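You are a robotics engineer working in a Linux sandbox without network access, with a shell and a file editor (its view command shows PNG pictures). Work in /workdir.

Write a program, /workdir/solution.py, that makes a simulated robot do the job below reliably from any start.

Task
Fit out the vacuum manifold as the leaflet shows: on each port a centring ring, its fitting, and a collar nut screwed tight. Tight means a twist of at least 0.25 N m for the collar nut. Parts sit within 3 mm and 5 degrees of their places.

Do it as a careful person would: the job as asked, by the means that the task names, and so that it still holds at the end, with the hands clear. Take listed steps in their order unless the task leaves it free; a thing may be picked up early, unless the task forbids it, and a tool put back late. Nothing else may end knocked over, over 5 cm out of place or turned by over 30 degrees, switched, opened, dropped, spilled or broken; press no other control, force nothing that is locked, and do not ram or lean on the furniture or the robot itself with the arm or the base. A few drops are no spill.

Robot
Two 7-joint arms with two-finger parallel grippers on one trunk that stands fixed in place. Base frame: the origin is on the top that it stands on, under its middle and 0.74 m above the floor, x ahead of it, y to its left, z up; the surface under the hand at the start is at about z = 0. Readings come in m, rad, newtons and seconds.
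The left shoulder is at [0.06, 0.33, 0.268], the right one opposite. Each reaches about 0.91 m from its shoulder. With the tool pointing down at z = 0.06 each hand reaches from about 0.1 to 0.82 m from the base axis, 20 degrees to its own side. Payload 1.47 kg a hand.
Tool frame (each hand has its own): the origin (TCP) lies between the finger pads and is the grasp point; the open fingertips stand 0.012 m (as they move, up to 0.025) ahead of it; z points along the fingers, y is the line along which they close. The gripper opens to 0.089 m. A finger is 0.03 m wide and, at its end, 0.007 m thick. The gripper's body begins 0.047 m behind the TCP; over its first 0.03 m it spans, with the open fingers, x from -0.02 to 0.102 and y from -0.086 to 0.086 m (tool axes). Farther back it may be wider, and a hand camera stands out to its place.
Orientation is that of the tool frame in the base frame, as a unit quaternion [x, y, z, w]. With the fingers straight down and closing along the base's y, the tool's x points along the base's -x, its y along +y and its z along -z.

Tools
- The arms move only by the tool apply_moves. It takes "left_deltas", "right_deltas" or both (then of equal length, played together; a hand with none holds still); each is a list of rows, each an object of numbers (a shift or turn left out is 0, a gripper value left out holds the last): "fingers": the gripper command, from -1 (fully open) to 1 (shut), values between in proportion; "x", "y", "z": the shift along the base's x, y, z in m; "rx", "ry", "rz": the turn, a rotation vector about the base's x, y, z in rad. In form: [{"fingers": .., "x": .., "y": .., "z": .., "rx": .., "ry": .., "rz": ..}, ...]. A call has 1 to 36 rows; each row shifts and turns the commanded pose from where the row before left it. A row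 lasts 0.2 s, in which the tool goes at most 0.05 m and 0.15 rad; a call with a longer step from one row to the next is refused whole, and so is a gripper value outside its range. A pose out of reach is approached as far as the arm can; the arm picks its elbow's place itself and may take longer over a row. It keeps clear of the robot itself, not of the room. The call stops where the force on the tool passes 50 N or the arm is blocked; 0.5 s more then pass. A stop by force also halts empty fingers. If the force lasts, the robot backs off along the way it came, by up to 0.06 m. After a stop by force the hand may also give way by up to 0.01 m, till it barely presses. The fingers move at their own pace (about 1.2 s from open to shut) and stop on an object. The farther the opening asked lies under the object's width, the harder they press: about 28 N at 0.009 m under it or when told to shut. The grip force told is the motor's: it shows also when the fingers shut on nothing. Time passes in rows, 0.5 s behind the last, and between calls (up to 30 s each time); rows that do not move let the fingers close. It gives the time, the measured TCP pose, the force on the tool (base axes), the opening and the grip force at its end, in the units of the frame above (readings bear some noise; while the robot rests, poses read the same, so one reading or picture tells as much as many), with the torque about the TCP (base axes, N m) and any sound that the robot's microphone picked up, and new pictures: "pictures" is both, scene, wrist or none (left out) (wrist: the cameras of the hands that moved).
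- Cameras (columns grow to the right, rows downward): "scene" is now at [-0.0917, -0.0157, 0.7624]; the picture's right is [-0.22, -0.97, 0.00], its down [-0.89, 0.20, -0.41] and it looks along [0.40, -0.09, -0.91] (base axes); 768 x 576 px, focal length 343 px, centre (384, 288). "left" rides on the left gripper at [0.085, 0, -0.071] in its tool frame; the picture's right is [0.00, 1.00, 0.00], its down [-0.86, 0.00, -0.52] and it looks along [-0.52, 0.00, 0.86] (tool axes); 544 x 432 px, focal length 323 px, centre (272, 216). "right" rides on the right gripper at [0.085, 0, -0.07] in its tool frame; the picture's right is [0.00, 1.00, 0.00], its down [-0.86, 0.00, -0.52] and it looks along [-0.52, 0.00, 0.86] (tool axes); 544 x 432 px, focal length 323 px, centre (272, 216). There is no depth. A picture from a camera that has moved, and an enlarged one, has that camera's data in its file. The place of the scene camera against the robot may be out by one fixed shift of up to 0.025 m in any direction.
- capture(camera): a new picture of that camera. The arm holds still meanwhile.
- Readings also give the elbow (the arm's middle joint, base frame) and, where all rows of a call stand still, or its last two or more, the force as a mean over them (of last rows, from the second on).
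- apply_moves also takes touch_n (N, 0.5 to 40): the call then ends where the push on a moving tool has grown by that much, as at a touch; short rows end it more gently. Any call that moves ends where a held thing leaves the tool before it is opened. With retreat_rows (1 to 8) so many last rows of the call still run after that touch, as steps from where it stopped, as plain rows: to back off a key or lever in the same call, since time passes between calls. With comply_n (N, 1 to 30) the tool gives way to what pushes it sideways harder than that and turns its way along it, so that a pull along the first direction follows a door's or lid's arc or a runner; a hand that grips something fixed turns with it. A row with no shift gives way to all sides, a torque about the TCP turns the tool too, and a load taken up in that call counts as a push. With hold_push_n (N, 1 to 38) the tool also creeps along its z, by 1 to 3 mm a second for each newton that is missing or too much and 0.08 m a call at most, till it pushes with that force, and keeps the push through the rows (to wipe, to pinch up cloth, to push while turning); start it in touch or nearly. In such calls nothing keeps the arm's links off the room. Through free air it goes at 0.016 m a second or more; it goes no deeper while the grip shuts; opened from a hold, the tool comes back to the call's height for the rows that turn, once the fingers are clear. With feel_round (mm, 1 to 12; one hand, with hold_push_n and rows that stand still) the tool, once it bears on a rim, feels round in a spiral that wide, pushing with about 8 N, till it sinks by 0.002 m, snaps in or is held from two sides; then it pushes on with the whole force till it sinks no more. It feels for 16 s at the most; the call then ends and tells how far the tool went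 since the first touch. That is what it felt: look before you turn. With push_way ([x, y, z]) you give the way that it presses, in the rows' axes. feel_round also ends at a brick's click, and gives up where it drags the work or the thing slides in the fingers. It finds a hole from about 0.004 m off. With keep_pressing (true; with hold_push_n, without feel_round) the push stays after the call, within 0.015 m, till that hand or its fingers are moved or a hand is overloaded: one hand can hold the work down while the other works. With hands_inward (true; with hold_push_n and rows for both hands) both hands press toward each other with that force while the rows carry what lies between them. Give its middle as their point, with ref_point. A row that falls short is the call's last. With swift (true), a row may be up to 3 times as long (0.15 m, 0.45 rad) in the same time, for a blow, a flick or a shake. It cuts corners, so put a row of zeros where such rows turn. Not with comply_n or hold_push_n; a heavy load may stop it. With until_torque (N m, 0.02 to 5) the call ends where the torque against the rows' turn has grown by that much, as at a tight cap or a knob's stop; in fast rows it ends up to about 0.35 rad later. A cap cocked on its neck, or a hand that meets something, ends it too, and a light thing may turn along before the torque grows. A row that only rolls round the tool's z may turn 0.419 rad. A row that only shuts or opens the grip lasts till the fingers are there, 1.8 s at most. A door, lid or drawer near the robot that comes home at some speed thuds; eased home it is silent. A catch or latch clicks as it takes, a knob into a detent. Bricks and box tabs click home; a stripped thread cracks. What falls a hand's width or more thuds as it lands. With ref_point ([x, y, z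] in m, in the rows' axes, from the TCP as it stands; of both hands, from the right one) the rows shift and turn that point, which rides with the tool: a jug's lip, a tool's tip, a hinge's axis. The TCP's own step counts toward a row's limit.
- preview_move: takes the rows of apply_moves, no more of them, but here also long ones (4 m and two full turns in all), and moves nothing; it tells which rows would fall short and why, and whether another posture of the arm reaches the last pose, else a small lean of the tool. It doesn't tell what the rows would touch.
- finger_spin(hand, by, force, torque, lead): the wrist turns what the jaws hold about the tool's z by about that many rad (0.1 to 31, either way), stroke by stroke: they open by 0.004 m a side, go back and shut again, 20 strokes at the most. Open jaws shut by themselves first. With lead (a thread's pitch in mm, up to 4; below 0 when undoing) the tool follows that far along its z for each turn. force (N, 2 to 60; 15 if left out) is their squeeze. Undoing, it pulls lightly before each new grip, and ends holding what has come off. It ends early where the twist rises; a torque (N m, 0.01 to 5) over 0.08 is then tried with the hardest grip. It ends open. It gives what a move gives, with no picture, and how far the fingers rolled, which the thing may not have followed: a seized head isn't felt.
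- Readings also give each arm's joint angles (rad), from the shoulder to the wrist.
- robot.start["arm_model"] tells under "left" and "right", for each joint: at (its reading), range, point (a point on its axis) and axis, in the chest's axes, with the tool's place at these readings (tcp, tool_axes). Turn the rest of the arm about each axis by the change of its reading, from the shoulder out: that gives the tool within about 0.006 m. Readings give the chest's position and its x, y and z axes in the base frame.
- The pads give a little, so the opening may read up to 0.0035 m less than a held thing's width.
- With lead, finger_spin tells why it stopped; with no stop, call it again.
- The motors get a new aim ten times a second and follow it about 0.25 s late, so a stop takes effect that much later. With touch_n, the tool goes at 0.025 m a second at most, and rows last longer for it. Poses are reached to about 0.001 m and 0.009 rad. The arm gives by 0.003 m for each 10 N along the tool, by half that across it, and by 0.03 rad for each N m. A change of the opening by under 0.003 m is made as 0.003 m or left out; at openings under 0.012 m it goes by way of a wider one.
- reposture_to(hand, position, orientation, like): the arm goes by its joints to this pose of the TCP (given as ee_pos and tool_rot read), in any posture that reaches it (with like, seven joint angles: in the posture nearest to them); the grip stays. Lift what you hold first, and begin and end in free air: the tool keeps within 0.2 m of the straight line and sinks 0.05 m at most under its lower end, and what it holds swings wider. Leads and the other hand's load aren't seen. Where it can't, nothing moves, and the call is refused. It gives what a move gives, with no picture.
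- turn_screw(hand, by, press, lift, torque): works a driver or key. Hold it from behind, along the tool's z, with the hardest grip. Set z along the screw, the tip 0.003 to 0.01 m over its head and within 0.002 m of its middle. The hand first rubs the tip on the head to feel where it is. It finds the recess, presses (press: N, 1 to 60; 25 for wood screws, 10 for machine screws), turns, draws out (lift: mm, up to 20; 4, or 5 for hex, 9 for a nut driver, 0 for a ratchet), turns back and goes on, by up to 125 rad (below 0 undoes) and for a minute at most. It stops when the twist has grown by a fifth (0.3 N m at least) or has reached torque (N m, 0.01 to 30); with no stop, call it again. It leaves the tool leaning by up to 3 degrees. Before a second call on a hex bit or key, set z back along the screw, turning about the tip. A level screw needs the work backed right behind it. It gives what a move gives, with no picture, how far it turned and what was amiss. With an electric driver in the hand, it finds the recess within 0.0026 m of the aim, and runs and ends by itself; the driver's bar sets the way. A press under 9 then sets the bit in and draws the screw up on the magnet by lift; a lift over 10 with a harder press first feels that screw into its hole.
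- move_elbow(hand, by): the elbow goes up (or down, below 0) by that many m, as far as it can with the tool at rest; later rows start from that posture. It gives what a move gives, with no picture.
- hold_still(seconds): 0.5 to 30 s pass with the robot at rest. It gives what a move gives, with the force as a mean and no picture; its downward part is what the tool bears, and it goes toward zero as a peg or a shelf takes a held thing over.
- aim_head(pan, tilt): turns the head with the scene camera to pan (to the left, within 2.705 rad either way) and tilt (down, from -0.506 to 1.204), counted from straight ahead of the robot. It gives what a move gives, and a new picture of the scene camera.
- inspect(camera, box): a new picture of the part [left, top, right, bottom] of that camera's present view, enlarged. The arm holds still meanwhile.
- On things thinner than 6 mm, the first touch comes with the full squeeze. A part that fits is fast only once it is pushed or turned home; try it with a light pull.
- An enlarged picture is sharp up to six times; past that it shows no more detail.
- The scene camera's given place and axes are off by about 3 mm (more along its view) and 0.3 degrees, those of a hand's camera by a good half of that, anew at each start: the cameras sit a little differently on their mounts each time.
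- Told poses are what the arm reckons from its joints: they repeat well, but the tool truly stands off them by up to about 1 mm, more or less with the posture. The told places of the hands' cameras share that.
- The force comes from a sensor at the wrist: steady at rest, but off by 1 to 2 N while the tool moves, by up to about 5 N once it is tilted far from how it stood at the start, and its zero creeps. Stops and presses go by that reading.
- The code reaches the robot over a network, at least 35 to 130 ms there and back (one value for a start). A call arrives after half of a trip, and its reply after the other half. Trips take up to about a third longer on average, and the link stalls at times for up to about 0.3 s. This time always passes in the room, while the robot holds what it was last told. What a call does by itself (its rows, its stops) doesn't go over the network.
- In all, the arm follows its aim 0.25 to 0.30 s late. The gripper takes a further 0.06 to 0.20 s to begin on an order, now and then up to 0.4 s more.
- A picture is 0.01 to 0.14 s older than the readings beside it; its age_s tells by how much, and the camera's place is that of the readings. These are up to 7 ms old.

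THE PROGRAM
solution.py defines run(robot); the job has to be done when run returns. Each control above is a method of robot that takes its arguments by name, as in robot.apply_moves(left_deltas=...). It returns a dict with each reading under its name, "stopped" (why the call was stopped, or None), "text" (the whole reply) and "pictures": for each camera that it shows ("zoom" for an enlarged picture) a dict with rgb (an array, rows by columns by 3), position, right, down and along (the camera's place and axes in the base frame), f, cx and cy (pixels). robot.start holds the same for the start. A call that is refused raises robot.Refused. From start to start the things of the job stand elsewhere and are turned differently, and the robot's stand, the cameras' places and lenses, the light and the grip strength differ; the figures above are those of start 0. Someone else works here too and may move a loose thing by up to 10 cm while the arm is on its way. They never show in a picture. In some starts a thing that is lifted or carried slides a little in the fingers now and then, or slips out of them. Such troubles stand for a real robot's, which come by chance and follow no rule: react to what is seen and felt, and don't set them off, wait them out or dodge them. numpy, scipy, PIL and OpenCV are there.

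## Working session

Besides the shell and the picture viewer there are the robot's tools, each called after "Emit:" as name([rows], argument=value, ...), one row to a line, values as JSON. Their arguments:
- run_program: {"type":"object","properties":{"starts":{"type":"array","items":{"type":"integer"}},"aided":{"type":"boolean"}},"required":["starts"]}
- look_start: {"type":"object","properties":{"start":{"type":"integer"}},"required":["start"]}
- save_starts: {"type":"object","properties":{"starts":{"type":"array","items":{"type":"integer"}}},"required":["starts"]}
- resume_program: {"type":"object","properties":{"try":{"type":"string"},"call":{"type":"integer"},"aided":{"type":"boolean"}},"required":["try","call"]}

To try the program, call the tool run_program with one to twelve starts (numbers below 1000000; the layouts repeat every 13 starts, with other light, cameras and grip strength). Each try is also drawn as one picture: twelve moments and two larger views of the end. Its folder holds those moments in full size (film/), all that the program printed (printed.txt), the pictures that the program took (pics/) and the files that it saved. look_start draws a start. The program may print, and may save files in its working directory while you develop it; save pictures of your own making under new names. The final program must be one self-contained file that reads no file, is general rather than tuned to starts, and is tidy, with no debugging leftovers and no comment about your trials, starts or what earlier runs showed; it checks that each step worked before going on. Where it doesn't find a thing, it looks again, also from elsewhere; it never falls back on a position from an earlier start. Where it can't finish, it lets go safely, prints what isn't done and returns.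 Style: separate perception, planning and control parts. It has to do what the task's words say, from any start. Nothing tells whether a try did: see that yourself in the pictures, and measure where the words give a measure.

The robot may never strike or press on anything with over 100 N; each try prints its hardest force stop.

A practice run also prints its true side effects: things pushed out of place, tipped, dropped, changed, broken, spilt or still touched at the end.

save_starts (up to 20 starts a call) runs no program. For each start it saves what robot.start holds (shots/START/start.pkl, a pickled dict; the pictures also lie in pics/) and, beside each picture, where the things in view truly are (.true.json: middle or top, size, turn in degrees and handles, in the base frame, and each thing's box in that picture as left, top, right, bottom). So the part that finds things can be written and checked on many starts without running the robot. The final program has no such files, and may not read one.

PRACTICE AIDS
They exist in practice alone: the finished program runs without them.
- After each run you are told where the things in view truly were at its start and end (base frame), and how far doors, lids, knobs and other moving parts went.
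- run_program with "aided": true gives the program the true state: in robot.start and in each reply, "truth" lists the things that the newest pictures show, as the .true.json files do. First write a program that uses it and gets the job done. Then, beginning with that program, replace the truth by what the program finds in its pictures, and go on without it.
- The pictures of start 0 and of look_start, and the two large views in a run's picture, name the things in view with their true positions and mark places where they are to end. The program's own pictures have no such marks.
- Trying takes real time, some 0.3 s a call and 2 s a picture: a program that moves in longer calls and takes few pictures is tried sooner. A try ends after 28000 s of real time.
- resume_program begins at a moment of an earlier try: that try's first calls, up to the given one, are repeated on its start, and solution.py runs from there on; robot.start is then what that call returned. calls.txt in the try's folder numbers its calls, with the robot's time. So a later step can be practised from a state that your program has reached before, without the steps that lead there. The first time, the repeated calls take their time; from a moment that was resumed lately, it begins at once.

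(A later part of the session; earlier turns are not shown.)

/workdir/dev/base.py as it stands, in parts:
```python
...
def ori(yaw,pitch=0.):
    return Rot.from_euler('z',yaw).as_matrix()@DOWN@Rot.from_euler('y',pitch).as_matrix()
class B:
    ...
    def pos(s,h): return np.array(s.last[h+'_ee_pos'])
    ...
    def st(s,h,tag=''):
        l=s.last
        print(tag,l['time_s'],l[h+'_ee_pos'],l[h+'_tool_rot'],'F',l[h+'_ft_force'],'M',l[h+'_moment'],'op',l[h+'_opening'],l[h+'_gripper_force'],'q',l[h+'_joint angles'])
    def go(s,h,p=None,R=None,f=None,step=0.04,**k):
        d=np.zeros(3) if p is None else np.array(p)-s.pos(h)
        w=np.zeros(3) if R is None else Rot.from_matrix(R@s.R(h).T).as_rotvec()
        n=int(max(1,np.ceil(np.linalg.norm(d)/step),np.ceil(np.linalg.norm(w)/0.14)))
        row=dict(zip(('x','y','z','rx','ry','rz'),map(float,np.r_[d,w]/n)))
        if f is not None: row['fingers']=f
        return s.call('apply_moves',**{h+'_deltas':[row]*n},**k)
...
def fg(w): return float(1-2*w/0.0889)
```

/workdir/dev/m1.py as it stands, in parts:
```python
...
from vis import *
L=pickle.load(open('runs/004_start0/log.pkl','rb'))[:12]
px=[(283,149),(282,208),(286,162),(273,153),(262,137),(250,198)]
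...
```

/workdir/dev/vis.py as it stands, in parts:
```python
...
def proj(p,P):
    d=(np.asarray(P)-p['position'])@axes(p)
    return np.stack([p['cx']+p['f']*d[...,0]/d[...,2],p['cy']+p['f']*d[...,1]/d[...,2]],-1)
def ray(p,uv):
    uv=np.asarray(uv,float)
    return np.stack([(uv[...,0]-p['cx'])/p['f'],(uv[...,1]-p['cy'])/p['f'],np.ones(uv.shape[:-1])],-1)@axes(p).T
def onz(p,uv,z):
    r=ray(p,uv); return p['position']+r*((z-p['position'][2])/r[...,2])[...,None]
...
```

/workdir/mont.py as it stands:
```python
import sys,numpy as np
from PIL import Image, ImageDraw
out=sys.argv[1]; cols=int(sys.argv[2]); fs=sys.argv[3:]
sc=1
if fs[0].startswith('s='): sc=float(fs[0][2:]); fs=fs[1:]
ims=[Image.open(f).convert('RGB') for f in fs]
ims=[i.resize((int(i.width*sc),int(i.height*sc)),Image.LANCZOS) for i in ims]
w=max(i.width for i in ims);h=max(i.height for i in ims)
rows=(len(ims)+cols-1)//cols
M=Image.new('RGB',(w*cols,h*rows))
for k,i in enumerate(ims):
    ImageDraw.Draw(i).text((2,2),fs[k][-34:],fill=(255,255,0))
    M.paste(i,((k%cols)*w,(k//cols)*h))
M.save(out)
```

Emit:
run_program(starts=[0], aided=true)

```text
start 0: the program ran to its end; ended at 190 s after 145 calls; force stops 0; side effects: none; picture: runs/006_start0/film.png
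truly, at the start (base frame, m): centring ring middle [0.143, -0.063, 0.007], turned -12.0 degrees; vent plug middle [0.516, 0.184, 0.024], turned 163.0 degrees; centring ring middle [0.189, 0.172, 0.007], turned 82.0 degrees; vacuum sensor middle [0.384, -0.065, 0.026], turned -140.0 degrees; centring ring middle [0.261, 0.108, 0.007], turned 3.0 degrees; hose nozzle middle [0.129, 0.017, 0.024], turned -1.0 degrees; collar nut middle [0.322, -0.283, 0.013], turned -104.0 degrees; collar nut middle [0.155, -0.183, 0.013], turned 109.0 degrees; collar nut middle [0.374, -0.162, 0.013], turned 107.0 degrees; leaflet middle [0.558, -0.095, 0.133], turned -90.0 degrees; stirrer gland middle [0.262, -0.469, 0.077], turned -90.0 degrees; stem thermometer middle [0.2, -0.469, 0.049], turned -90.0 degrees; scrap tray middle [0.29, 0.287, 0.018], turned -90.0 degrees; paddle stirrer middle [0.475, -0.565, 0.09], turned -90.0 degrees; hand nut middle [0.26, 0.426, 0.084], turned -90.0 degrees; gland cap middle [0.3, -0.58, 0.007], turned -90.0 degrees
truly, at the end (base frame, m): centring ring middle [0.068, -0.089, 0.007], turned -12.0 degrees; vent plug middle [0.516, 0.184, 0.024], turned 163.0 degrees; centring ring middle [0.189, 0.172, 0.007], turned 82.0 degrees; vacuum sensor middle [0.261, -0.107, 0.102], turned -141.0 degrees; centring ring middle [0.261, 0.108, 0.007], turned 3.0 degrees; hose nozzle middle [0.129, 0.017, 0.024], turned -1.0 degrees; collar nut middle [0.322, -0.283, 0.013], turned -104.0 degrees; collar nut middle [0.155, -0.183, 0.013], turned 109.0 degrees; collar nut middle [0.26, -0.108, 0.08], turned 107.0 degrees; scrap tray middle [0.29, 0.287, 0.018], turned -90.0 degrees; leaflet middle [0.558, -0.095, 0.133], turned -90.0 degrees;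 stirrer gland middle [0.262, -0.469, 0.077], turned -90.0 degrees; stem thermometer middle [0.2, -0.469, 0.049], turned -90.0 degrees; leaflet middle [0.539, 0.472, 0.133], turned -90.0 degrees
, 0.095])]
time_s: 153.0
left_ee_pos: [0.3593, 0.0997, 0.1597]
left_tool_rot: [0.76, 0.5, -0.347, 0.226]
left_ft_force: [0.3, 0.2, 0.9]
left_mean force: [0.36, 0.2, 0.86]
left_moment: [0.07, 0.0, -0.02]
left_opening: 0.0889
left_gripper_force: 0.0
left_joint angles: [-0.974, -0.182, 1.162, 2.464, 1.045, 1.3, 0.726]
left_elbow: [0.0821, 0.276, 0.56]
right_ee_pos: [0.2603, -0.1088, 0.0988]
right_tool_rot: [-0.371, 0.928, 0.001, -0.003]
right_ft_force: [0.5, -0.3, -0.1]
right_mean force: [0.42, -0.27, -0.01]
right_moment: [0.05, 0.05, 0.01]
right_opening: 0.0734
right_gripper_force: 0.2
right_joint angles: [0.045, -0.511, 0.852, 2.786, 0.548, 0.794, 2.803]
right_elbow: [-0.055, -0.2959, 0.5398]
chest position: [0.0001, -0.0001, 0.268]
chest axes: [[1.0, 0.0, 0.0], [0.0, 1.0, 0.0], [0.0, 0.0, 1.0]]
head pan, tilt: [-0.225, 1.147]
fingers rolled: 3.997
strokes: 2
spin 153.0 [0.2603, -0.1088, 0.0988] [-0.371, 0.928, 0.001, -0.003] F [0.5, -0.3, -0.1] M [0.05, 0.05, 0.01] op 0.0734 0.2 q [0.045, -0.511, 0.852, 2.786, 0.548, 0.794, 2.803]
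  TRUTH [('vacuum sensor', [0.261, -0.107, 0.102], -141.0, 0, [0.076, 0.128]), ('collar nut', [0.26, -0.108, 0.081], -35.0, 0, [0.068, 0.094])]
  STOP finger_spin the twist at the wrist rose to the torque asked for
time_s: 189.7
left_ee_pos: [0.3593, 0.0997, 0.1597]
left_tool_rot: [0.76, 0.5, -0.347, 0.226]
left_ft_force: [0.2, 0.2, 0.8]
left_mean force: [0.2, 0.23, 0.78]
left_moment: [0.07, -0.01, -0.02]
left_opening: 0.0889
left_gripper_force: 0.1
left_joint angles: [-0.974, -0.182, 1.162, 2.464, 1.045, 1.299, 0.726]
left_elbow: [0.0821, 0.276, 0.56]
right_ee_pos: [0.261, -0.1082, 0.0976]
right_tool_rot: [0.999, 0.046, -0.002, 0.002]
right_ft_force: [0.0, -0.3, -0.1]
right_mean force: [0.06, -0.3, -0.06]
right_moment: [0.06, -0.02, 0.01]
right_opening: 0.0734
right_gripper_force: 0.0
right_joint angles: [0.44, -0.382, 0.429, 2.805, 0.243, 0.707, 0.562]
right_elbow: [-0.008, -0.338, 0.5578]
chest position: [0.0001, -0.0001, 0.268]
chest axes: [[1.0, 0.0, 0.0], [0.0, 1.0, 0.0], [0.0, 0.0, 1.0]]
head pan, tilt: [-0.225, 1.147]
fingers rolled: 3.526
strokes: 4
stopped: the twist at the wrist rose to the torque asked for
spin 189.7 [0.261, -0.1082, 0.0976] [0.999, 0.046, -0.002, 0.002] F [0.0, -0.3, -0.1] M [0.06, -0.02, 0.01] op 0.0734 0.0 q [0.44, -0.382, 0.429, 2.805, 0.243, 0.707, 0.562]
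  TRUTH [('vacuum sensor', [0.261, -0.107, 0.102], -141.0, 0, [0.076, 0.128]), ('collar nut', [0.26, -0.108, 0.08], 107.0, 0, [0.067, 0.093])]
```

```bash
cd /workdir; grep -v '^left_\|^right_\|^chest\|^head\|^time_s' runs/006_start0/printed.txt | cut -c1-200 | sed 's/ q .*//'; ls runs/006_start0/pics/*zoom.png | xargs python3 mont.py view/a.png 5 s=0.65
```

```text
 13.6 [0.3594, 0.0999, 0.1596] [0.76, 0.501, -0.347, 0.227] F [0.0, 0.2, 0.9] M [0.08, -0.04, 0.01] op 0.0889 0.0
   fine [ 0.2  0.2 -0.2] [0. 2. 0.]
   fine [ 0.1  0.1 -0.2] [0. 2. 0.]
down 19.0 [0.1431, -0.0629, 0.0278] [0.0, 1.0, 0.0, 0.001] F [0.6, -0.2, 0.2] M [0.04, 0.09, 0.0] op 0.05 0.3
shut 20.2 [0.1431, -0.0629, 0.0278] [0.0, 1.0, 0.0, 0.001] F [0.5, -0.2, 0.1] M [0.03, 0.08, 0.0] op 0.0328 0.0
up 21.6 [0.1431, -0.0633, 0.1799] [0.0, 1.0, 0.001, 0.001] F [0.0, -0.3, 0.1] M [0.03, -0.01, 0.0] op 0.0328 0.1
  TRUTH []
   fine [-1.  -0.   0.1] [0. 6. 0.]
   fine [0.5 0.9 0.2] [-4. -4.  0.]
   fine [-0.2 -0.1  0.5] [8. 4. 0.]
   fine [-0.  -0.4 -0.6] [-2. -4.  0.]
   fine [-0.2  0.7 -0.1] [-2. -2.  0.]
   fine [ 0.5 -0.6  0. ] [-2.  8.  0.]
   fine [-0.2  0.4 -0.2] [-2. -2.  0.]
   fine [-0.   0.3 -0.3] [ 6. -4.  0.]
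  TRUTH []
  STOP apply_moves stopped in row 13 (right hand): the force on the tool changed by as much as was asked; the commanded pose now lies on the row's line, as far along as the tool got
touch 36.3 [0.2607, -0.1071, 0.1005] [0.0, 1.0, -0.003, -0.002] F [0.1, -0.5, 0.8] M [0.07, 0.03, 0.0] op 0.0328 0.1
  TRUTH []
  TRUTH []
   fine [-1.4  0.6  0.1] [-2.  4.  0.]
   fine [ 1.  -0.2  0.3] [-8. -6.  2.]
   fine [0.  0.4 0.2] [ 4.  2. -8.]
   fine [-0.2  0.8  0.1] [4. 2. 2.]
down 45.4 [0.3838, -0.0642, 0.0551] [0.001, 1.0, -0.002, 0.001] F [0.3, -0.3, 0.0] M [0.06, 0.04, -0.01] op 0.0446 0.1
shut 47.0 [0.3838, -0.0643, 0.0551] [0.001, 1.0, -0.003, 0.001] F [0.4, -0.2, 0.1] M [0.01, 0.04, -0.01] op 0.0266 28.5
up 48.5 [0.3837, -0.0661, 0.1798] [0.001, 1.0, -0.003, 0.0] F [0.3, 0.0, -0.7] M [0.0, 0.04, -0.01] op 0.0266 28.1
  TRUTH [('vacuum sensor', [0.384, -0.065, 0.151], -140.0, 0, [0.125, 0.177])]
   fine [0.  0.6 0.3] [-2.  0.  0.]
   fine [-0.5  0.4  0.3] [-2.  0.  0.]
   fine [ 0.1 -0.9 -0.3] [-2.  0.  2.]
   fine [ 0.5  0.3 -0.3] [ 8. -2.  2.]
   fine [ 0.1  0.6 -0. ] [-2.  0.  2.]
   fine [-0.4 -0.6 -0.2] [-2.  0.  0.]
   fine [0.7 0.3 0.5] [-2.  0.  0.]
   fine [-0.4  0.6  0.4] [-2.  0.  0.]
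  TRUTH [('vacuum sensor', [0.261, -0.107, 0.119], -140.0, 0, [0.093, 0.146])]
touch 62.6 [0.2603, -0.1076, 0.131] [0.0, 1.0, 0.001, 0.0] F [0.5, -0.4, -0.8] M [0.04, 0.06, 0.0] op 0.0266 28.1
  TRUTH [('vacuum sensor', [0.261, -0.107, 0.102], -141.0, 0, [0.076, 0.128])]
  TRUTH [('vacuum sensor', [0.261, -0.107, 0.102], -140.0, 0, [0.076, 0.128])]
   fine [-0.3 -0.1  0. ] [2. 4. 0.]
   fine [-0.4 -0.6 -0.5] [-10.  -4.   2.]
   fine [0.  1.2 0.6] [2. 4. 2.]
   fine [ 1.  -0.3 -0.2] [2. 4. 2.]
down 71.5 [0.375, -0.1623, 0.0298] [0.001, 1.0, -0.001, 0.002] F [0.4, 0.0, 0.0] M [0.01, 0.05, 0.0] op 0.0695 0.0
shut 73.7 [0.3743, -0.1625, 0.0298] [-0.001, 1.0, -0.001, -0.001] F [0.1, -0.4, 0.2] M [0.03, 0.04, 0.0] op 0.0497 27.4
up 75.2 [0.3738, -0.163, 0.18] [-0.001, 1.0, -0.001, -0.001] F [0.2, -0.2, -1.8] M [0.06, 0.02, 0.0] op 0.0497 27.5
  TRUTH [('collar nut', [0.374, -0.162, 0.164], 107.0, 0, [0.151, 0.177])]
   fine [-0.2  0.3 -0.5] [ 0. -4. -2.]
   fine [ 0.5 -0.1  0. ] [ 4.  6. -4.]
   fine [-0.5  0.2  0.5] [ 0. -4.  6.]
   fine [ 0.5  0.1 -0.1] [ 4.  6. -4.]
   fine [ 0.  -0.4  0.5] [-8. -2.  8.]
   fine [ 0.1  0.9 -0.3] [ 2. -4. -2.]
   fine [ 0.3 -0.3  0.3] [ 4.  8. -4.]
   fine [-0.8 -0.5 -0.5] [ 2. -4. -2.]
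  TRUTH [('vacuum sensor', [0.261, -0.107, 0.102], -141.0, 0, [0.076, 0.128]), ('collar nut', [0.26, -0.108, 0.09], 107.0, 0, [0.077, 0.103])]
  STOP apply_moves stopped in row 6 (right hand): the force on the tool changed by as much as was asked; the commanded pose now lies on the row's line, as far along as the tool got
touch 88.6 [0.2598, -0.1083, 0.1026] [-0.001, 1.0, -0.001, -0.002] F [0.9, 0.6, -2.9] M [0.04, 0.04, -0.01] op 0.0497 27.4
  TRUTH [('vacuum sensor', [0.261, -0.107, 0.102], -141.0, 0, [0.076, 0.128]), ('collar nut', [0.26, -0.108, 0.086], 107.0, 0, [0.073, 0.099])]
turn 90.5 [0.2601, -0.1079, 0.1022] [0.482, 0.876, 0.001, -0.002] F [-1.5, -2.1, 5.1] M [-0.04, 0.07, 0.04] op 0.0497 27.7
  TRUTH [('vacuum sensor', [0.261, -0.107, 0.102], -141.0, 0, [0.076, 0.128]), ('collar nut', [0.26, -0.108, 0.086], 49.0, 0, [0.073, 0.099])]
turn 92.3 [0.2606, -0.1078, 0.1021] [0.844, 0.537, 0.002, -0.001] F [3.0, -2.2, 2.4] M [0.03, 0.08, 0.05] op 0.0497 27.3
  TRUTH [('vacuum sensor', [0.261, -0.107, 0.102], -141.0, 0, [0.076, 0.128]), ('collar nut', [0.26, -0.108, 0.085], -9.0, 0, [0.072, 0.098])]
turn 94.0 [0.261, -0.1083, 0.1018] [0.998, 0.069, 0.003, -0.001] F [2.5, -2.3, 2.6] M [0.01, 0.01, 0.05] op 0.0497 27.6
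  TRUTH [('vacuum sensor', [0.261, -0.107, 0.102], -141.0, 0, [0.076, 0.128]), ('collar nut', [0.26, -0.108, 0.085], -66.0, 0, [0.072, 0.098])]
fingers rolled: 3.997
strokes: 3
spin 113.2 [0.2609, -0.1083, 0.1006] [0.938, -0.346, 0.002, 0.003] F [0.4, -0.2, -0.1] M [0.04, 0.05, 0.01] op 0.0742 0.0
  TRUTH [('vacuum sensor', [0.261, -0.107, 0.102], -141.0, 0, [0.076, 0.128]), ('collar nut', [0.26, -0.108, 0.084], 64.0, 0, [0.071, 0.097])]
fingers rolled: 3.997
strokes: 3
spin 132.9 [0.2609, -0.109, 0.0998] [0.717, -0.697, -0.001, 0.002] F [0.1, 0.1, -0.2] M [0.0, 0.01, 0.0] op 0.0742 0.0
  TRUTH [('vacuum sensor', [0.261, -0.107, 0.102], -141.0, 0, [0.076, 0.128]), ('collar nut', [0.26, -0.108, 0.082], -166.0, 0, [0.069, 0.095])]
fingers rolled: 3.997
strokes: 2
spin 153.0 [0.2603, -0.1088, 0.0988] [-0.371, 0.928, 0.001, -0.003] F [0.5, -0.3, -0.1] M [0.05, 0.05, 0.01] op 0.0734 0.2
  TRUTH [('vacuum sensor', [0.261, -0.107, 0.102], -141.0, 0, [0.076, 0.128]), ('collar nut', [0.26, -0.108, 0.081], -35.0, 0, [0.068, 0.094])]
  STOP finger_spin the twist at the wrist rose to the torque asked for
fingers rolled: 3.526
strokes: 4
stopped: the twist at the wrist rose to the torque asked for
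spin 189.7 [0.261, -0.1082, 0.0976] [0.999, 0.046, -0.002, 0.002] F [0.0, -0.3, -0.1] M [0.06, -0.02, 0.01] op 0.0734 0.0
  TRUTH [('vacuum sensor', [0.261, -0.107, 0.102], -141.0, 0, [0.076, 0.128]), ('collar nut', [0.26, -0.108, 0.08], 107.0, 0, [0.067, 0.093])]
```

View /workdir/view/a.png

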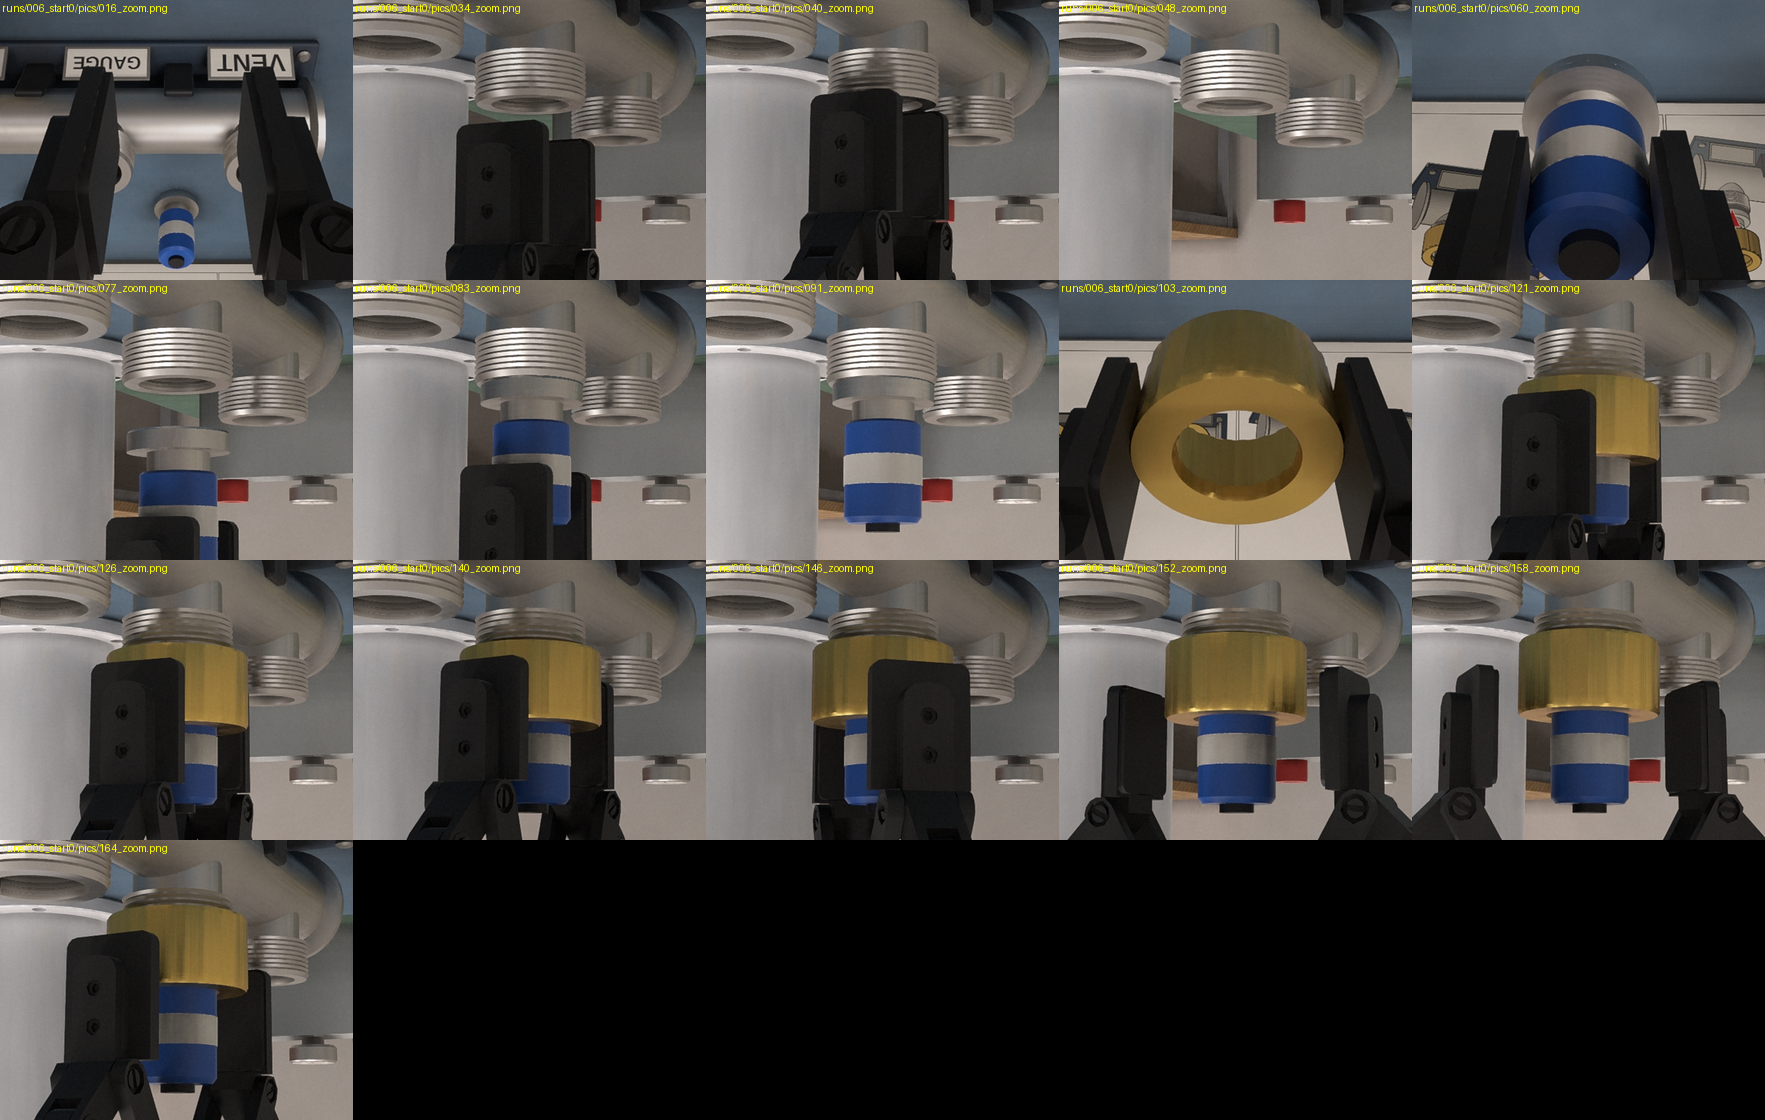

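```bash
cd /workdir; cat > dev/m2.py <<'EOF'
import sys; sys.path.insert(0,'dev')
from vis import *
L=pickle.load(open('runs/004_start0/log.pkl','rb'))
def rect(p,O,U,V,ur,vr,s=0.0005,grid=0.02):
    u=np.arange(ur[0],ur[1],s); v=np.arange(vr[1],vr[0],-s)
    P=np.array(O)+u[None,:,None]*np.array(U)+v[:,None,None]*np.array(V)
    uv=(proj(p,P)-.5).astype(np.float32)
    im=cv2.remap(p['rgb'],uv[...,0],uv[...,1],cv2.INTER_CUBIC)
    im=(255*(im/255.)**0.7).astype(np.uint8)
    for g in np.arange(np.ceil(ur[0]/grid),ur[1]/grid):
        x=int((g*grid-ur[0])/s); im[::4,x]=(0,255,0); cv2.putText(im,'%d'%round(g*grid*1000),(x+1,10),0,0.35,(255,255,0))
    for g in np.arange(np.floor(vr[0]/grid)+1,vr[1]/grid):
        y=min(len(v)-1,int((vr[1]-g*grid)/s)); im[y,::4]=(0,255,0); cv2.putText(im,'%d'%round(g*grid*1000),(0,y-1),0,0.35,(255,255,0))
    return im
def tile(ims,cols,out):
    h=max(i.shape[0] for i in ims); w=max(i.shape[1] for i in ims); rows=-(-len(ims)//cols)
    M=np.zeros((rows*h,cols*w,3),np.uint8)
    for k,i in enumerate(ims): M[k//cols*h:k//cols*h+i.shape[0],k%cols*w:k%cols*w+i.shape[1]]=i
    cv2.imwrite(out,M[...,::-1])
if __name__=='__main__':
    for i,e in enumerate(L): print(i,e['cam'],e['kind'],e['pic']['position'])
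    def tri(*obs):
        A=np.zeros((3,3));b=np.zeros(3)
        for i,u in obs:
            r=ray(L[i]['pic'],u); r/=np.linalg.norm(r); M=np.eye(3)-np.outer(r,r); A+=M; b+=M@L[i]['pic']['position']
        return np.round(np.linalg.solve(A,b),3)
    print('nose',tri((12,(355,350)),(13,((893-691)/.9,182/.9)),(14,((1578-1382)/.9,45/.9))))
    print('leaflet top left',tri((12,(221/.9,83/.9)),(15,(500/.9,(781-518)/.9))))
    print('leaflet top right',tri((12,(395/.9,58/.9)),(15,(283/.9,(783-518)/.9))))
    print('leaflet bottom left',onz(L[15]['pic'],(386/.9,(553-518)/.9),0),onz(L[15]['pic'],(471/.9,(603-518)/.9),0))
    tile([rect(L[0]['pic'],[0.26,-0.108,0.005],[0,1,0],[1,0,0],(-.16,.16),(-.1,.1)),rect(L[8]['pic'],[0.26,-0.108,0.005],[0,1,0],[1,0,0],(-.16,.16),(-.1,.1)),
      rect(L[0]['pic'],[0.26,-0.108,0.032],[0,1,0],[1,0,0],(-.16,.16),(-.1,.1)),rect(L[15]['pic'],[0.26,0.017,0.0],[1,0,0],[0,0,1],(-.16,.16),(-.05,.15)),
      rect(L[13]['pic'],[0.0,0,0.0],[0.3,0.954,0],[0,0,1],(-.16,.16),(-.1,.25)),rect(L[12]['pic'],[0.0,0,0.13],[0,-1,0],[1,0,0],(-.16,.16),(-.2,.15))],2,'view/a.png')
EOF
python3 dev/m2.py
```

```text
0 right right [ 0.1703 -0.1182  0.3215]
1 right zoom [ 0.1703 -0.1182  0.3214]
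2 right right [ 0.1696 -0.1174  0.2307]
3 right zoom [ 0.1696 -0.1174  0.2308]
4 right right [ 0.2087 -0.047   0.2706]
5 right zoom [ 0.2087 -0.047   0.2706]
6 right right [ 0.2967 -0.0445  0.2711]
7 right zoom [ 0.2967 -0.0445  0.2711]
8 right right [ 0.3398 -0.1168  0.3214]
9 right zoom [ 0.3398 -0.1168  0.3214]
10 right right [ 0.3398 -0.1183  0.2203]
11 right zoom [ 0.3398 -0.1183  0.2206]
12 scene scene [-0.0917 -0.0157  0.7624]
13 right right [ 0.3565 -0.1281  0.2617]
14 right right [ 0.3509 -0.1271  0.2668]
15 left left [0.1865 0.297  0.2932]
16 left left [0.1865 0.2972 0.2932]
17 left left [0.1865 0.2972 0.2932]
nose [ 0.079 -0.001  0.106]
leaflet top left [0.637 0.119 0.267]
leaflet top right [ 0.616 -0.306  0.271]
leaflet bottom left [0.4670985  0.11297648 0.        ] [0.65858468 0.11416683 0.        ]
```

View /workdir/view/a.png

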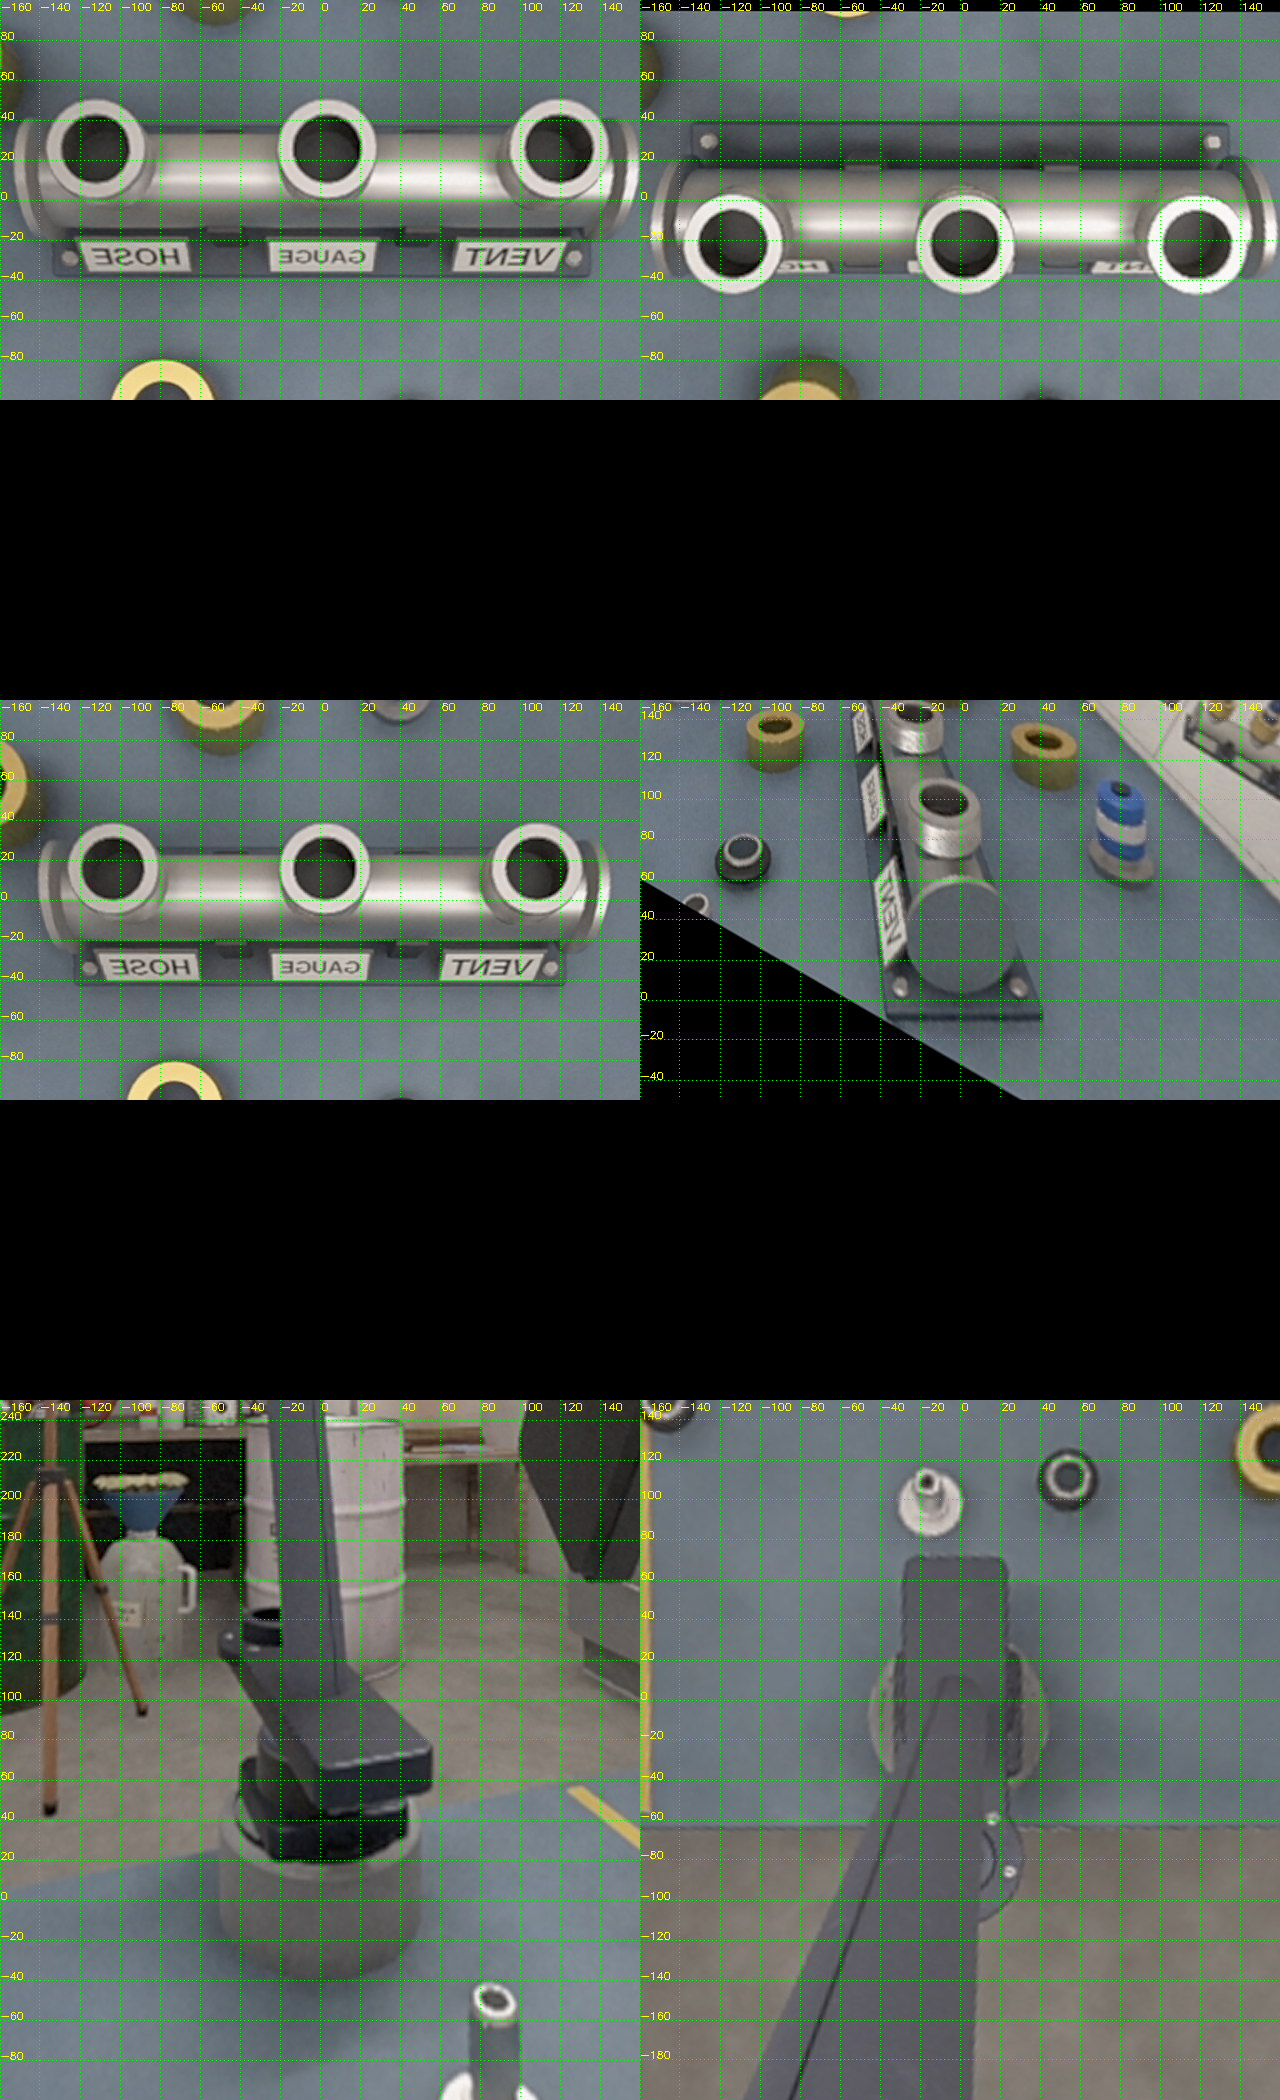

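```bash
cd /workdir; cat dev/base.py > solution.py; cat >> solution.py <<'EOF'
import time,re
def run(robot):
    b=B(robot)
    def row(d,w=(0,0,0)): return dict(zip(('x','y','z','rx','ry','rz'),map(float,np.r_[d,w])))
    def probe(h,yaw0,P,yaw,lean):
        R=ori(yaw,lean); T=np.array([*P,0.007])-R@np.array([-0.009*np.sign(lean),0,0.021])
        A=T-R[:,2]*0.15
        rows=[row([0,0,0],[0,0,yaw-yaw0]),row(A-b.pos(h),Rot.from_matrix(R@ori(yaw).T).as_rotvec()),row(T-A)]
        t=robot.preview_move(**{h+'_deltas':rows})['text']
        if 'every' in t: return 'OK'
        m=re.search(r'\(row (\d): (.*?); short by ([\d.]+) m and ([\d.]+) rad; (.*)\)',t)
        if not m: return t
        seen.add(m.group(2)); seen.add(re.sub(r'[-\d.]+','#',m.group(5)))
        return 'r%s %s %s %s'%(m.group(1),'body' if 'body' in m.group(2) else m.group(2)[:10],m.group(3),m.group(5)[:8])
    seen=set()
    b.go('left',[0.3,0.33,0.3],f=fg(0.048)); b.go('left',[0.3,0.33,0.3],ori(1.5)); b.go('left',[0.3,0.33,0.3],ori(3.0))
    b.go('right',[0.3,-0.2,0.25],f=fg(0.048)); b.go('right',None,ori(-1.3)); b.go('right',None,ori(-2.6)); b.st('right'); b.st('left')
    t0=time.time()
    for P in ([0.082,-0.026],[0.115,0.009],[0.096,-0.056]):
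        for h,y0 in (('right',-2.6),):
            for yaw in (-4.7,-3.9,-3.14,-0.8,0):
                sg=-1 if yaw<-2 else 1
                print(P,h,yaw,[probe(h,y0,P,yaw,sg*l) for l in (0,0.25,0.5,0.75)])
    for P in ([0.18,-0.326],[0.195,-0.419],[0.134,-0.179],[0.079,-0.157]):
        for yaw in (-5.5,-4.7,-3.9,-3.14,-2.3,-1.5,-0.8,0):
            print(P,yaw,[probe('right',-2.6,P,yaw,l) for l in (0,-0.25,0.25)])
    print(seen,time.time()-t0)
EOF
```

```text
(no output)
```

Emit:
run_program(starts=[9], aided=true)

```text
start 9: the program ran to its end; ended at 22 s after 162 calls; force stops 0; side effects: none; picture: runs/007_start9/film.png
truly, at the start (base frame, m): centring ring middle [0.297, 0.067, 0.007], turned 179.0 degrees; vent plug middle [0.373, -0.06, 0.024], turned -174.0 degrees; centring ring middle [0.082, -0.026, 0.007], turned 63.0 degrees; vacuum sensor middle [0.429, 0.207, 0.026], turned 170.0 degrees; centring ring middle [0.134, -0.179, 0.007], turned 50.0 degrees; hose nozzle middle [0.275, 0.167, 0.024], turned 53.0 degrees; collar nut middle [0.331, -0.156, 0.013], turned 71.0 degrees; collar nut middle [0.257, -0.318, 0.013], turned 80.0 degrees; collar nut middle [0.17, -0.045, 0.013], turned -20.0 degrees; paddle stirrer middle [0.475, -0.565, 0.09], turned -90.0 degrees; leaflet middle [0.549, -0.068, 0.133], turned -90.0 degrees; gland cap middle [0.3, -0.58, 0.007], turned -90.0 degrees; glass kettle middle [0.303, -0.725, 0.07], turned -90.0 degrees; leaflet middle [0.624, -0.725, 0.133], turned -90.0 degrees
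truly, at the end (base frame, m): centring ring middle [0.297, 0.067, 0.007], turned 179.0 degrees; vent plug middle [0.373, -0.06, 0.024], turned -174.0 degrees; centring ring middle [0.082, -0.026, 0.007], turned 63.0 degrees; vacuum sensor middle [0.429, 0.207, 0.026], turned 170.0 degrees; hose nozzle middle [0.275, 0.167, 0.024], turned 53.0 degrees; collar nut middle [0.331, -0.156, 0.013], turned 71.0 degrees; collar nut middle [0.257, -0.318, 0.013], turned 80.0 degrees; collar nut middle [0.17, -0.045, 0.013], turned -20.0 degrees; hand nut middle [0.26, 0.426, 0.084], turned -90.0 degrees; pump cover middle [0.26, 0.472, 0.077], turned -90.0 degrees; bearing plate middle [0.26, 0.472, 0.061], turned -90.0 degrees; hand nut middle [0.26, 0.518, 0.084], turned -90.0 degrees; wear plate middle [0.26, 0.472, 0.052], turned -90.0 degrees; scrap tray middle [0.29, 0.287, 0.018], turned -90.0 degrees; stirrer gland middle [0.262, -0.469, 0.077], turned -90.0 degrees; leaflet middle [0.549, -0.068, 0.133], turned -90.0 degrees
y 0.0 another ', 'r1 body 0.0 another ']
[0.195, -0.419] -3.9 ['r1 body 0.0 another ', 'r1 body 0.0 another ', 'r1 body 0.0 no clear']
[0.195, -0.419] -3.14 ['r1 body 0.0 no clear', 'r1 body 0.0 another ', 'r1 body 0.0 no clear']
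[0.195, -0.419] -2.3 ['r2 body 0.169 another ', 'r2 body 0.13 another ', 'r2 body 0.214 another ']
[0.195, -0.419] -1.5 ['r3 body 0.091 another ', 'r3 body 0.137 another ', 'OK']
[0.195, -0.419] -0.8 ['r3 body 0.091 another ', 'r2 body 0.049 another ', 'OK']
[0.195, -0.419] 0 ['r3 joint 2, 4 0.037 another ', 'r2 body 0.053 another ', 'OK']
[0.134, -0.179] -5.5 ['r1 body 0.0 another ', 'r1 body 0.0 another ', 'r1 body 0.0 another ']
[0.134, -0.179] -4.7 ['r1 body 0.0 another ', 'r1 body 0.0 another ', 'r1 body 0.0 another ']
[0.134, -0.179] -3.9 ['r1 body 0.0 another ', 'r1 body 0.0 another ', 'r1 body 0.0 another ']
[0.134, -0.179] -3.14 ['r1 body 0.0 another ', 'r1 body 0.0 another ', 'r1 body 0.0 another ']
[0.134, -0.179] -2.3 ['r2 body 0.085 another ', 'r3 body 0.062 another ', 'r2 body 0.134 another ']
[0.134, -0.179] -1.5 ['r2 body 0.101 another ', 'r2 body 0.095 another ', 'r2 body 0.1 no clear']
[0.134, -0.179] -0.8 ['r2 body 0.016 another ', 'r2 body 0.04 another ', 'r2 body 0.029 no clear']
[0.134, -0.179] 0 ['r3 body 0.116 another ', 'r2 body 0.028 another ', 'r3 body 0.075 another ']
[0.079, -0.157] -5.5 ['r1 body 0.0 another ', 'r1 body 0.0 another ', 'r1 body 0.0 another ']
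[0.079, -0.157] -4.7 ['r1 body 0.0 no clear', 'r1 body 0.0 another ', 'r1 body 0.0 another ']
[0.079, -0.157] -3.9 ['r1 body 0.0 another ', 'r1 body 0.0 another ', 'r1 body 0.0 another ']
[0.079, -0.157] -3.14 ['r1 body 0.0 another ', 'r1 body 0.0 another ', 'r1 body 0.0 another ']
[0.079, -0.157] -2.3 ['r2 body 0.114 another ', 'r3 joint 2, 7 0.134 another ', 'r2 body 0.176 another ']
[0.079, -0.157] -1.5 ['r2 body 0.154 another ', 'r2 body 0.146 another ', 'r2 body 0.15 another ']
[0.079, -0.157] -0.8 ['r2 body 0.071 another ', 'r2 body 0.096 another ', 'r2 body 0.064 no clear']
[0.079, -0.157] 0 ['r2 body 0.089 another ', 'r2 body 0.122 another ', 'r3 body 0.091 another ']
{'joint 2, 4 at its end (1 is at the shoulder)', 'no clear posture reaches the last pose from here', "the arm would meet the robot's body", 'joint 2, 7 at its end (1 is at the shoulder)', 'no clear posture reaches the last pose from here; it does with the tool turned by [#, #, #] rad about the base axes', 'another posture of the arm reaches the last pose'} 22.286051273345947
```

```bash
cd /workdir; cat runs/007*/printed.txt
```

```text
 13.7 [0.2999, -0.2005, 0.2502] [0.163, 0.987, -0.001, 0.002] F [0.0, 0.2, 0.0] M [-0.04, 0.0, 0.0] op 0.0484 0.1 q [-0.869, -1.337, 0.815, 2.498, 0.81, 1.785, 3.063]
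 13.7 [0.2998, 0.331, 0.2992] [0.997, -0.071, 0.001, 0.0] F [-0.1, 0.1, 0.0] M [-0.02, -0.03, -0.01] op 0.0477 0.0 q [-0.438, -0.894, 0.281, 2.506, 0.218, 1.51, -0.414]
[0.082, -0.026] right -4.7 ['r1 body 0.0 no clear', 'r1 body 0.0 no clear', 'r1 body 0.0 no clear', 'r1 body 0.0 no clear']
[0.082, -0.026] right -3.9 ['r1 body 0.0 no clear', 'r1 body 0.0 no clear', 'r1 body 0.0 no clear', 'r1 body 0.0 another ']
[0.082, -0.026] right -3.14 ['r1 body 0.0 another ', 'r1 body 0.0 another ', 'r1 body 0.0 another ', 'r1 body 0.0 another ']
[0.082, -0.026] right -0.8 ['r3 body 0.044 no clear', 'r3 body 0.072 no clear', 'r3 body 0.112 no clear', 'r3 body 0.109 another ']
[0.082, -0.026] right 0 ['OK', 'OK', 'OK', 'OK']
[0.115, 0.009] right -4.7 ['r1 body 0.0 another ', 'r1 body 0.0 another ', 'r1 body 0.0 another ', 'r1 body 0.0 another ']
[0.115, 0.009] right -3.9 ['r1 body 0.0 another ', 'r1 body 0.0 another ', 'r1 body 0.0 another ', 'r1 body 0.0 another ']
[0.115, 0.009] right -3.14 ['r1 body 0.0 another ', 'r1 body 0.0 another ', 'r1 body 0.0 another ', 'r1 body 0.0 another ']
[0.115, 0.009] right -0.8 ['OK', 'OK', 'OK', 'r3 body 0.048 another ']
[0.115, 0.009] right 0 ['OK', 'OK', 'OK', 'OK']
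[0.096, -0.056] right -4.7 ['r1 body 0.0 another ', 'r1 body 0.0 another ', 'r1 body 0.0 another ', 'r1 body 0.0 no clear']
[0.096, -0.056] right -3.9 ['r1 body 0.0 another ', 'r1 body 0.0 another ', 'r1 body 0.0 another ', 'r1 body 0.0 another ']
[0.096, -0.056] right -3.14 ['r1 body 0.0 no clear', 'r1 body 0.0 another ', 'r1 body 0.0 another ', 'r1 body 0.0 another ']
[0.096, -0.056] right -0.8 ['r3 body 0.035 another ', 'r3 body 0.094 another ', 'r3 body 0.106 another ', 'r3 body 0.092 another ']
[0.096, -0.056] right 0 ['r3 body 0.039 another ', 'OK', 'OK', 'OK']
[0.18, -0.326] -5.5 ['r1 body 0.0 no clear', 'r1 body 0.0 no clear', 'r1 body 0.0 another ']
[0.18, -0.326] -4.7 ['r1 body 0.0 no clear', 'r1 body 0.0 no clear', 'r1 body 0.0 no clear']
[0.18, -0.326] -3.9 ['r1 body 0.0 no clear', 'r1 body 0.0 no clear', 'r1 body 0.0 no clear']
[0.18, -0.326] -3.14 ['r1 body 0.0 no clear', 'r1 body 0.0 no clear', 'r1 body 0.0 no clear']
[0.18, -0.326] -2.3 ['r2 body 0.126 no clear', 'r2 body 0.088 no clear', 'r2 body 0.164 no clear']
[0.18, -0.326] -1.5 ['r2 body 0.047 no clear', 'r2 body 0.059 no clear', 'r2 body 0.063 no clear']
[0.18, -0.326] -0.8 ['r2 body 0.047 no clear', 'r2 body 0.057 no clear', 'r3 body 0.083 no clear']
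[0.18, -0.326] 0 ['r2 body 0.007 no clear', 'r2 body 0.056 no clear', 'r3 body 0.05 no clear']
[0.195, -0.419] -5.5 ['r1 body 0.0 another ', 'r1 body 0.0 another ', 'r1 body 0.0 another ']
[0.195, -0.419] -4.7 ['r1 body 0.0 another ', 'r1 body 0.0 another ', 'r1 body 0.0 another ']
[0.195, -0.419] -3.9 ['r1 body 0.0 another ', 'r1 body 0.0 another ', 'r1 body 0.0 no clear']
[0.195, -0.419] -3.14 ['r1 body 0.0 no clear', 'r1 body 0.0 another ', 'r1 body 0.0 no clear']
[0.195, -0.419] -2.3 ['r2 body 0.169 another ', 'r2 body 0.13 another ', 'r2 body 0.214 another ']
[0.195, -0.419] -1.5 ['r3 body 0.091 another ', 'r3 body 0.137 another ', 'OK']
[0.195, -0.419] -0.8 ['r3 body 0.091 another ', 'r2 body 0.049 another ', 'OK']
[0.195, -0.419] 0 ['r3 joint 2, 4 0.037 another ', 'r2 body 0.053 another ', 'OK']
[0.134, -0.179] -5.5 ['r1 body 0.0 another ', 'r1 body 0.0 another ', 'r1 body 0.0 another ']
[0.134, -0.179] -4.7 ['r1 body 0.0 another ', 'r1 body 0.0 another ', 'r1 body 0.0 another ']
[0.134, -0.179] -3.9 ['r1 body 0.0 another ', 'r1 body 0.0 another ', 'r1 body 0.0 another ']
[0.134, -0.179] -3.14 ['r1 body 0.0 another ', 'r1 body 0.0 another ', 'r1 body 0.0 another ']
[0.134, -0.179] -2.3 ['r2 body 0.085 another ', 'r3 body 0.062 another ', 'r2 body 0.134 another ']
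[0.134, -0.179] -1.5 ['r2 body 0.101 another ', 'r2 body 0.095 another ', 'r2 body 0.1 no clear']
[0.134, -0.179] -0.8 ['r2 body 0.016 another ', 'r2 body 0.04 another ', 'r2 body 0.029 no clear']
[0.134, -0.179] 0 ['r3 body 0.116 another ', 'r2 body 0.028 another ', 'r3 body 0.075 another ']
[0.079, -0.157] -5.5 ['r1 body 0.0 another ', 'r1 body 0.0 another ', 'r1 body 0.0 another ']
[0.079, -0.157] -4.7 ['r1 body 0.0 no clear', 'r1 body 0.0 another ', 'r1 body 0.0 another ']
[0.079, -0.157] -3.9 ['r1 body 0.0 another ', 'r1 body 0.0 another ', 'r1 body 0.0 another ']
[0.079, -0.157] -3.14 ['r1 body 0.0 another ', 'r1 body 0.0 another ', 'r1 body 0.0 another ']
[0.079, -0.157] -2.3 ['r2 body 0.114 another ', 'r3 joint 2, 7 0.134 another ', 'r2 body 0.176 another ']
[0.079, -0.157] -1.5 ['r2 body 0.154 another ', 'r2 body 0.146 another ', 'r2 body 0.15 another ']
[0.079, -0.157] -0.8 ['r2 body 0.071 another ', 'r2 body 0.096 another ', 'r2 body 0.064 no clear']
[0.079, -0.157] 0 ['r2 body 0.089 another ', 'r2 body 0.122 another ', 'r3 body 0.091 another ']
{'joint 2, 4 at its end (1 is at the shoulder)', 'no clear posture reaches the last pose from here', "the arm would meet the robot's body", 'joint 2, 7 at its end (1 is at the shoulder)', 'no clear posture reaches the last pose from here; it does with the tool turned by [#, #, #] rad about the base axes', 'another posture of the arm reaches the last pose'} 22.286051273345947
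```

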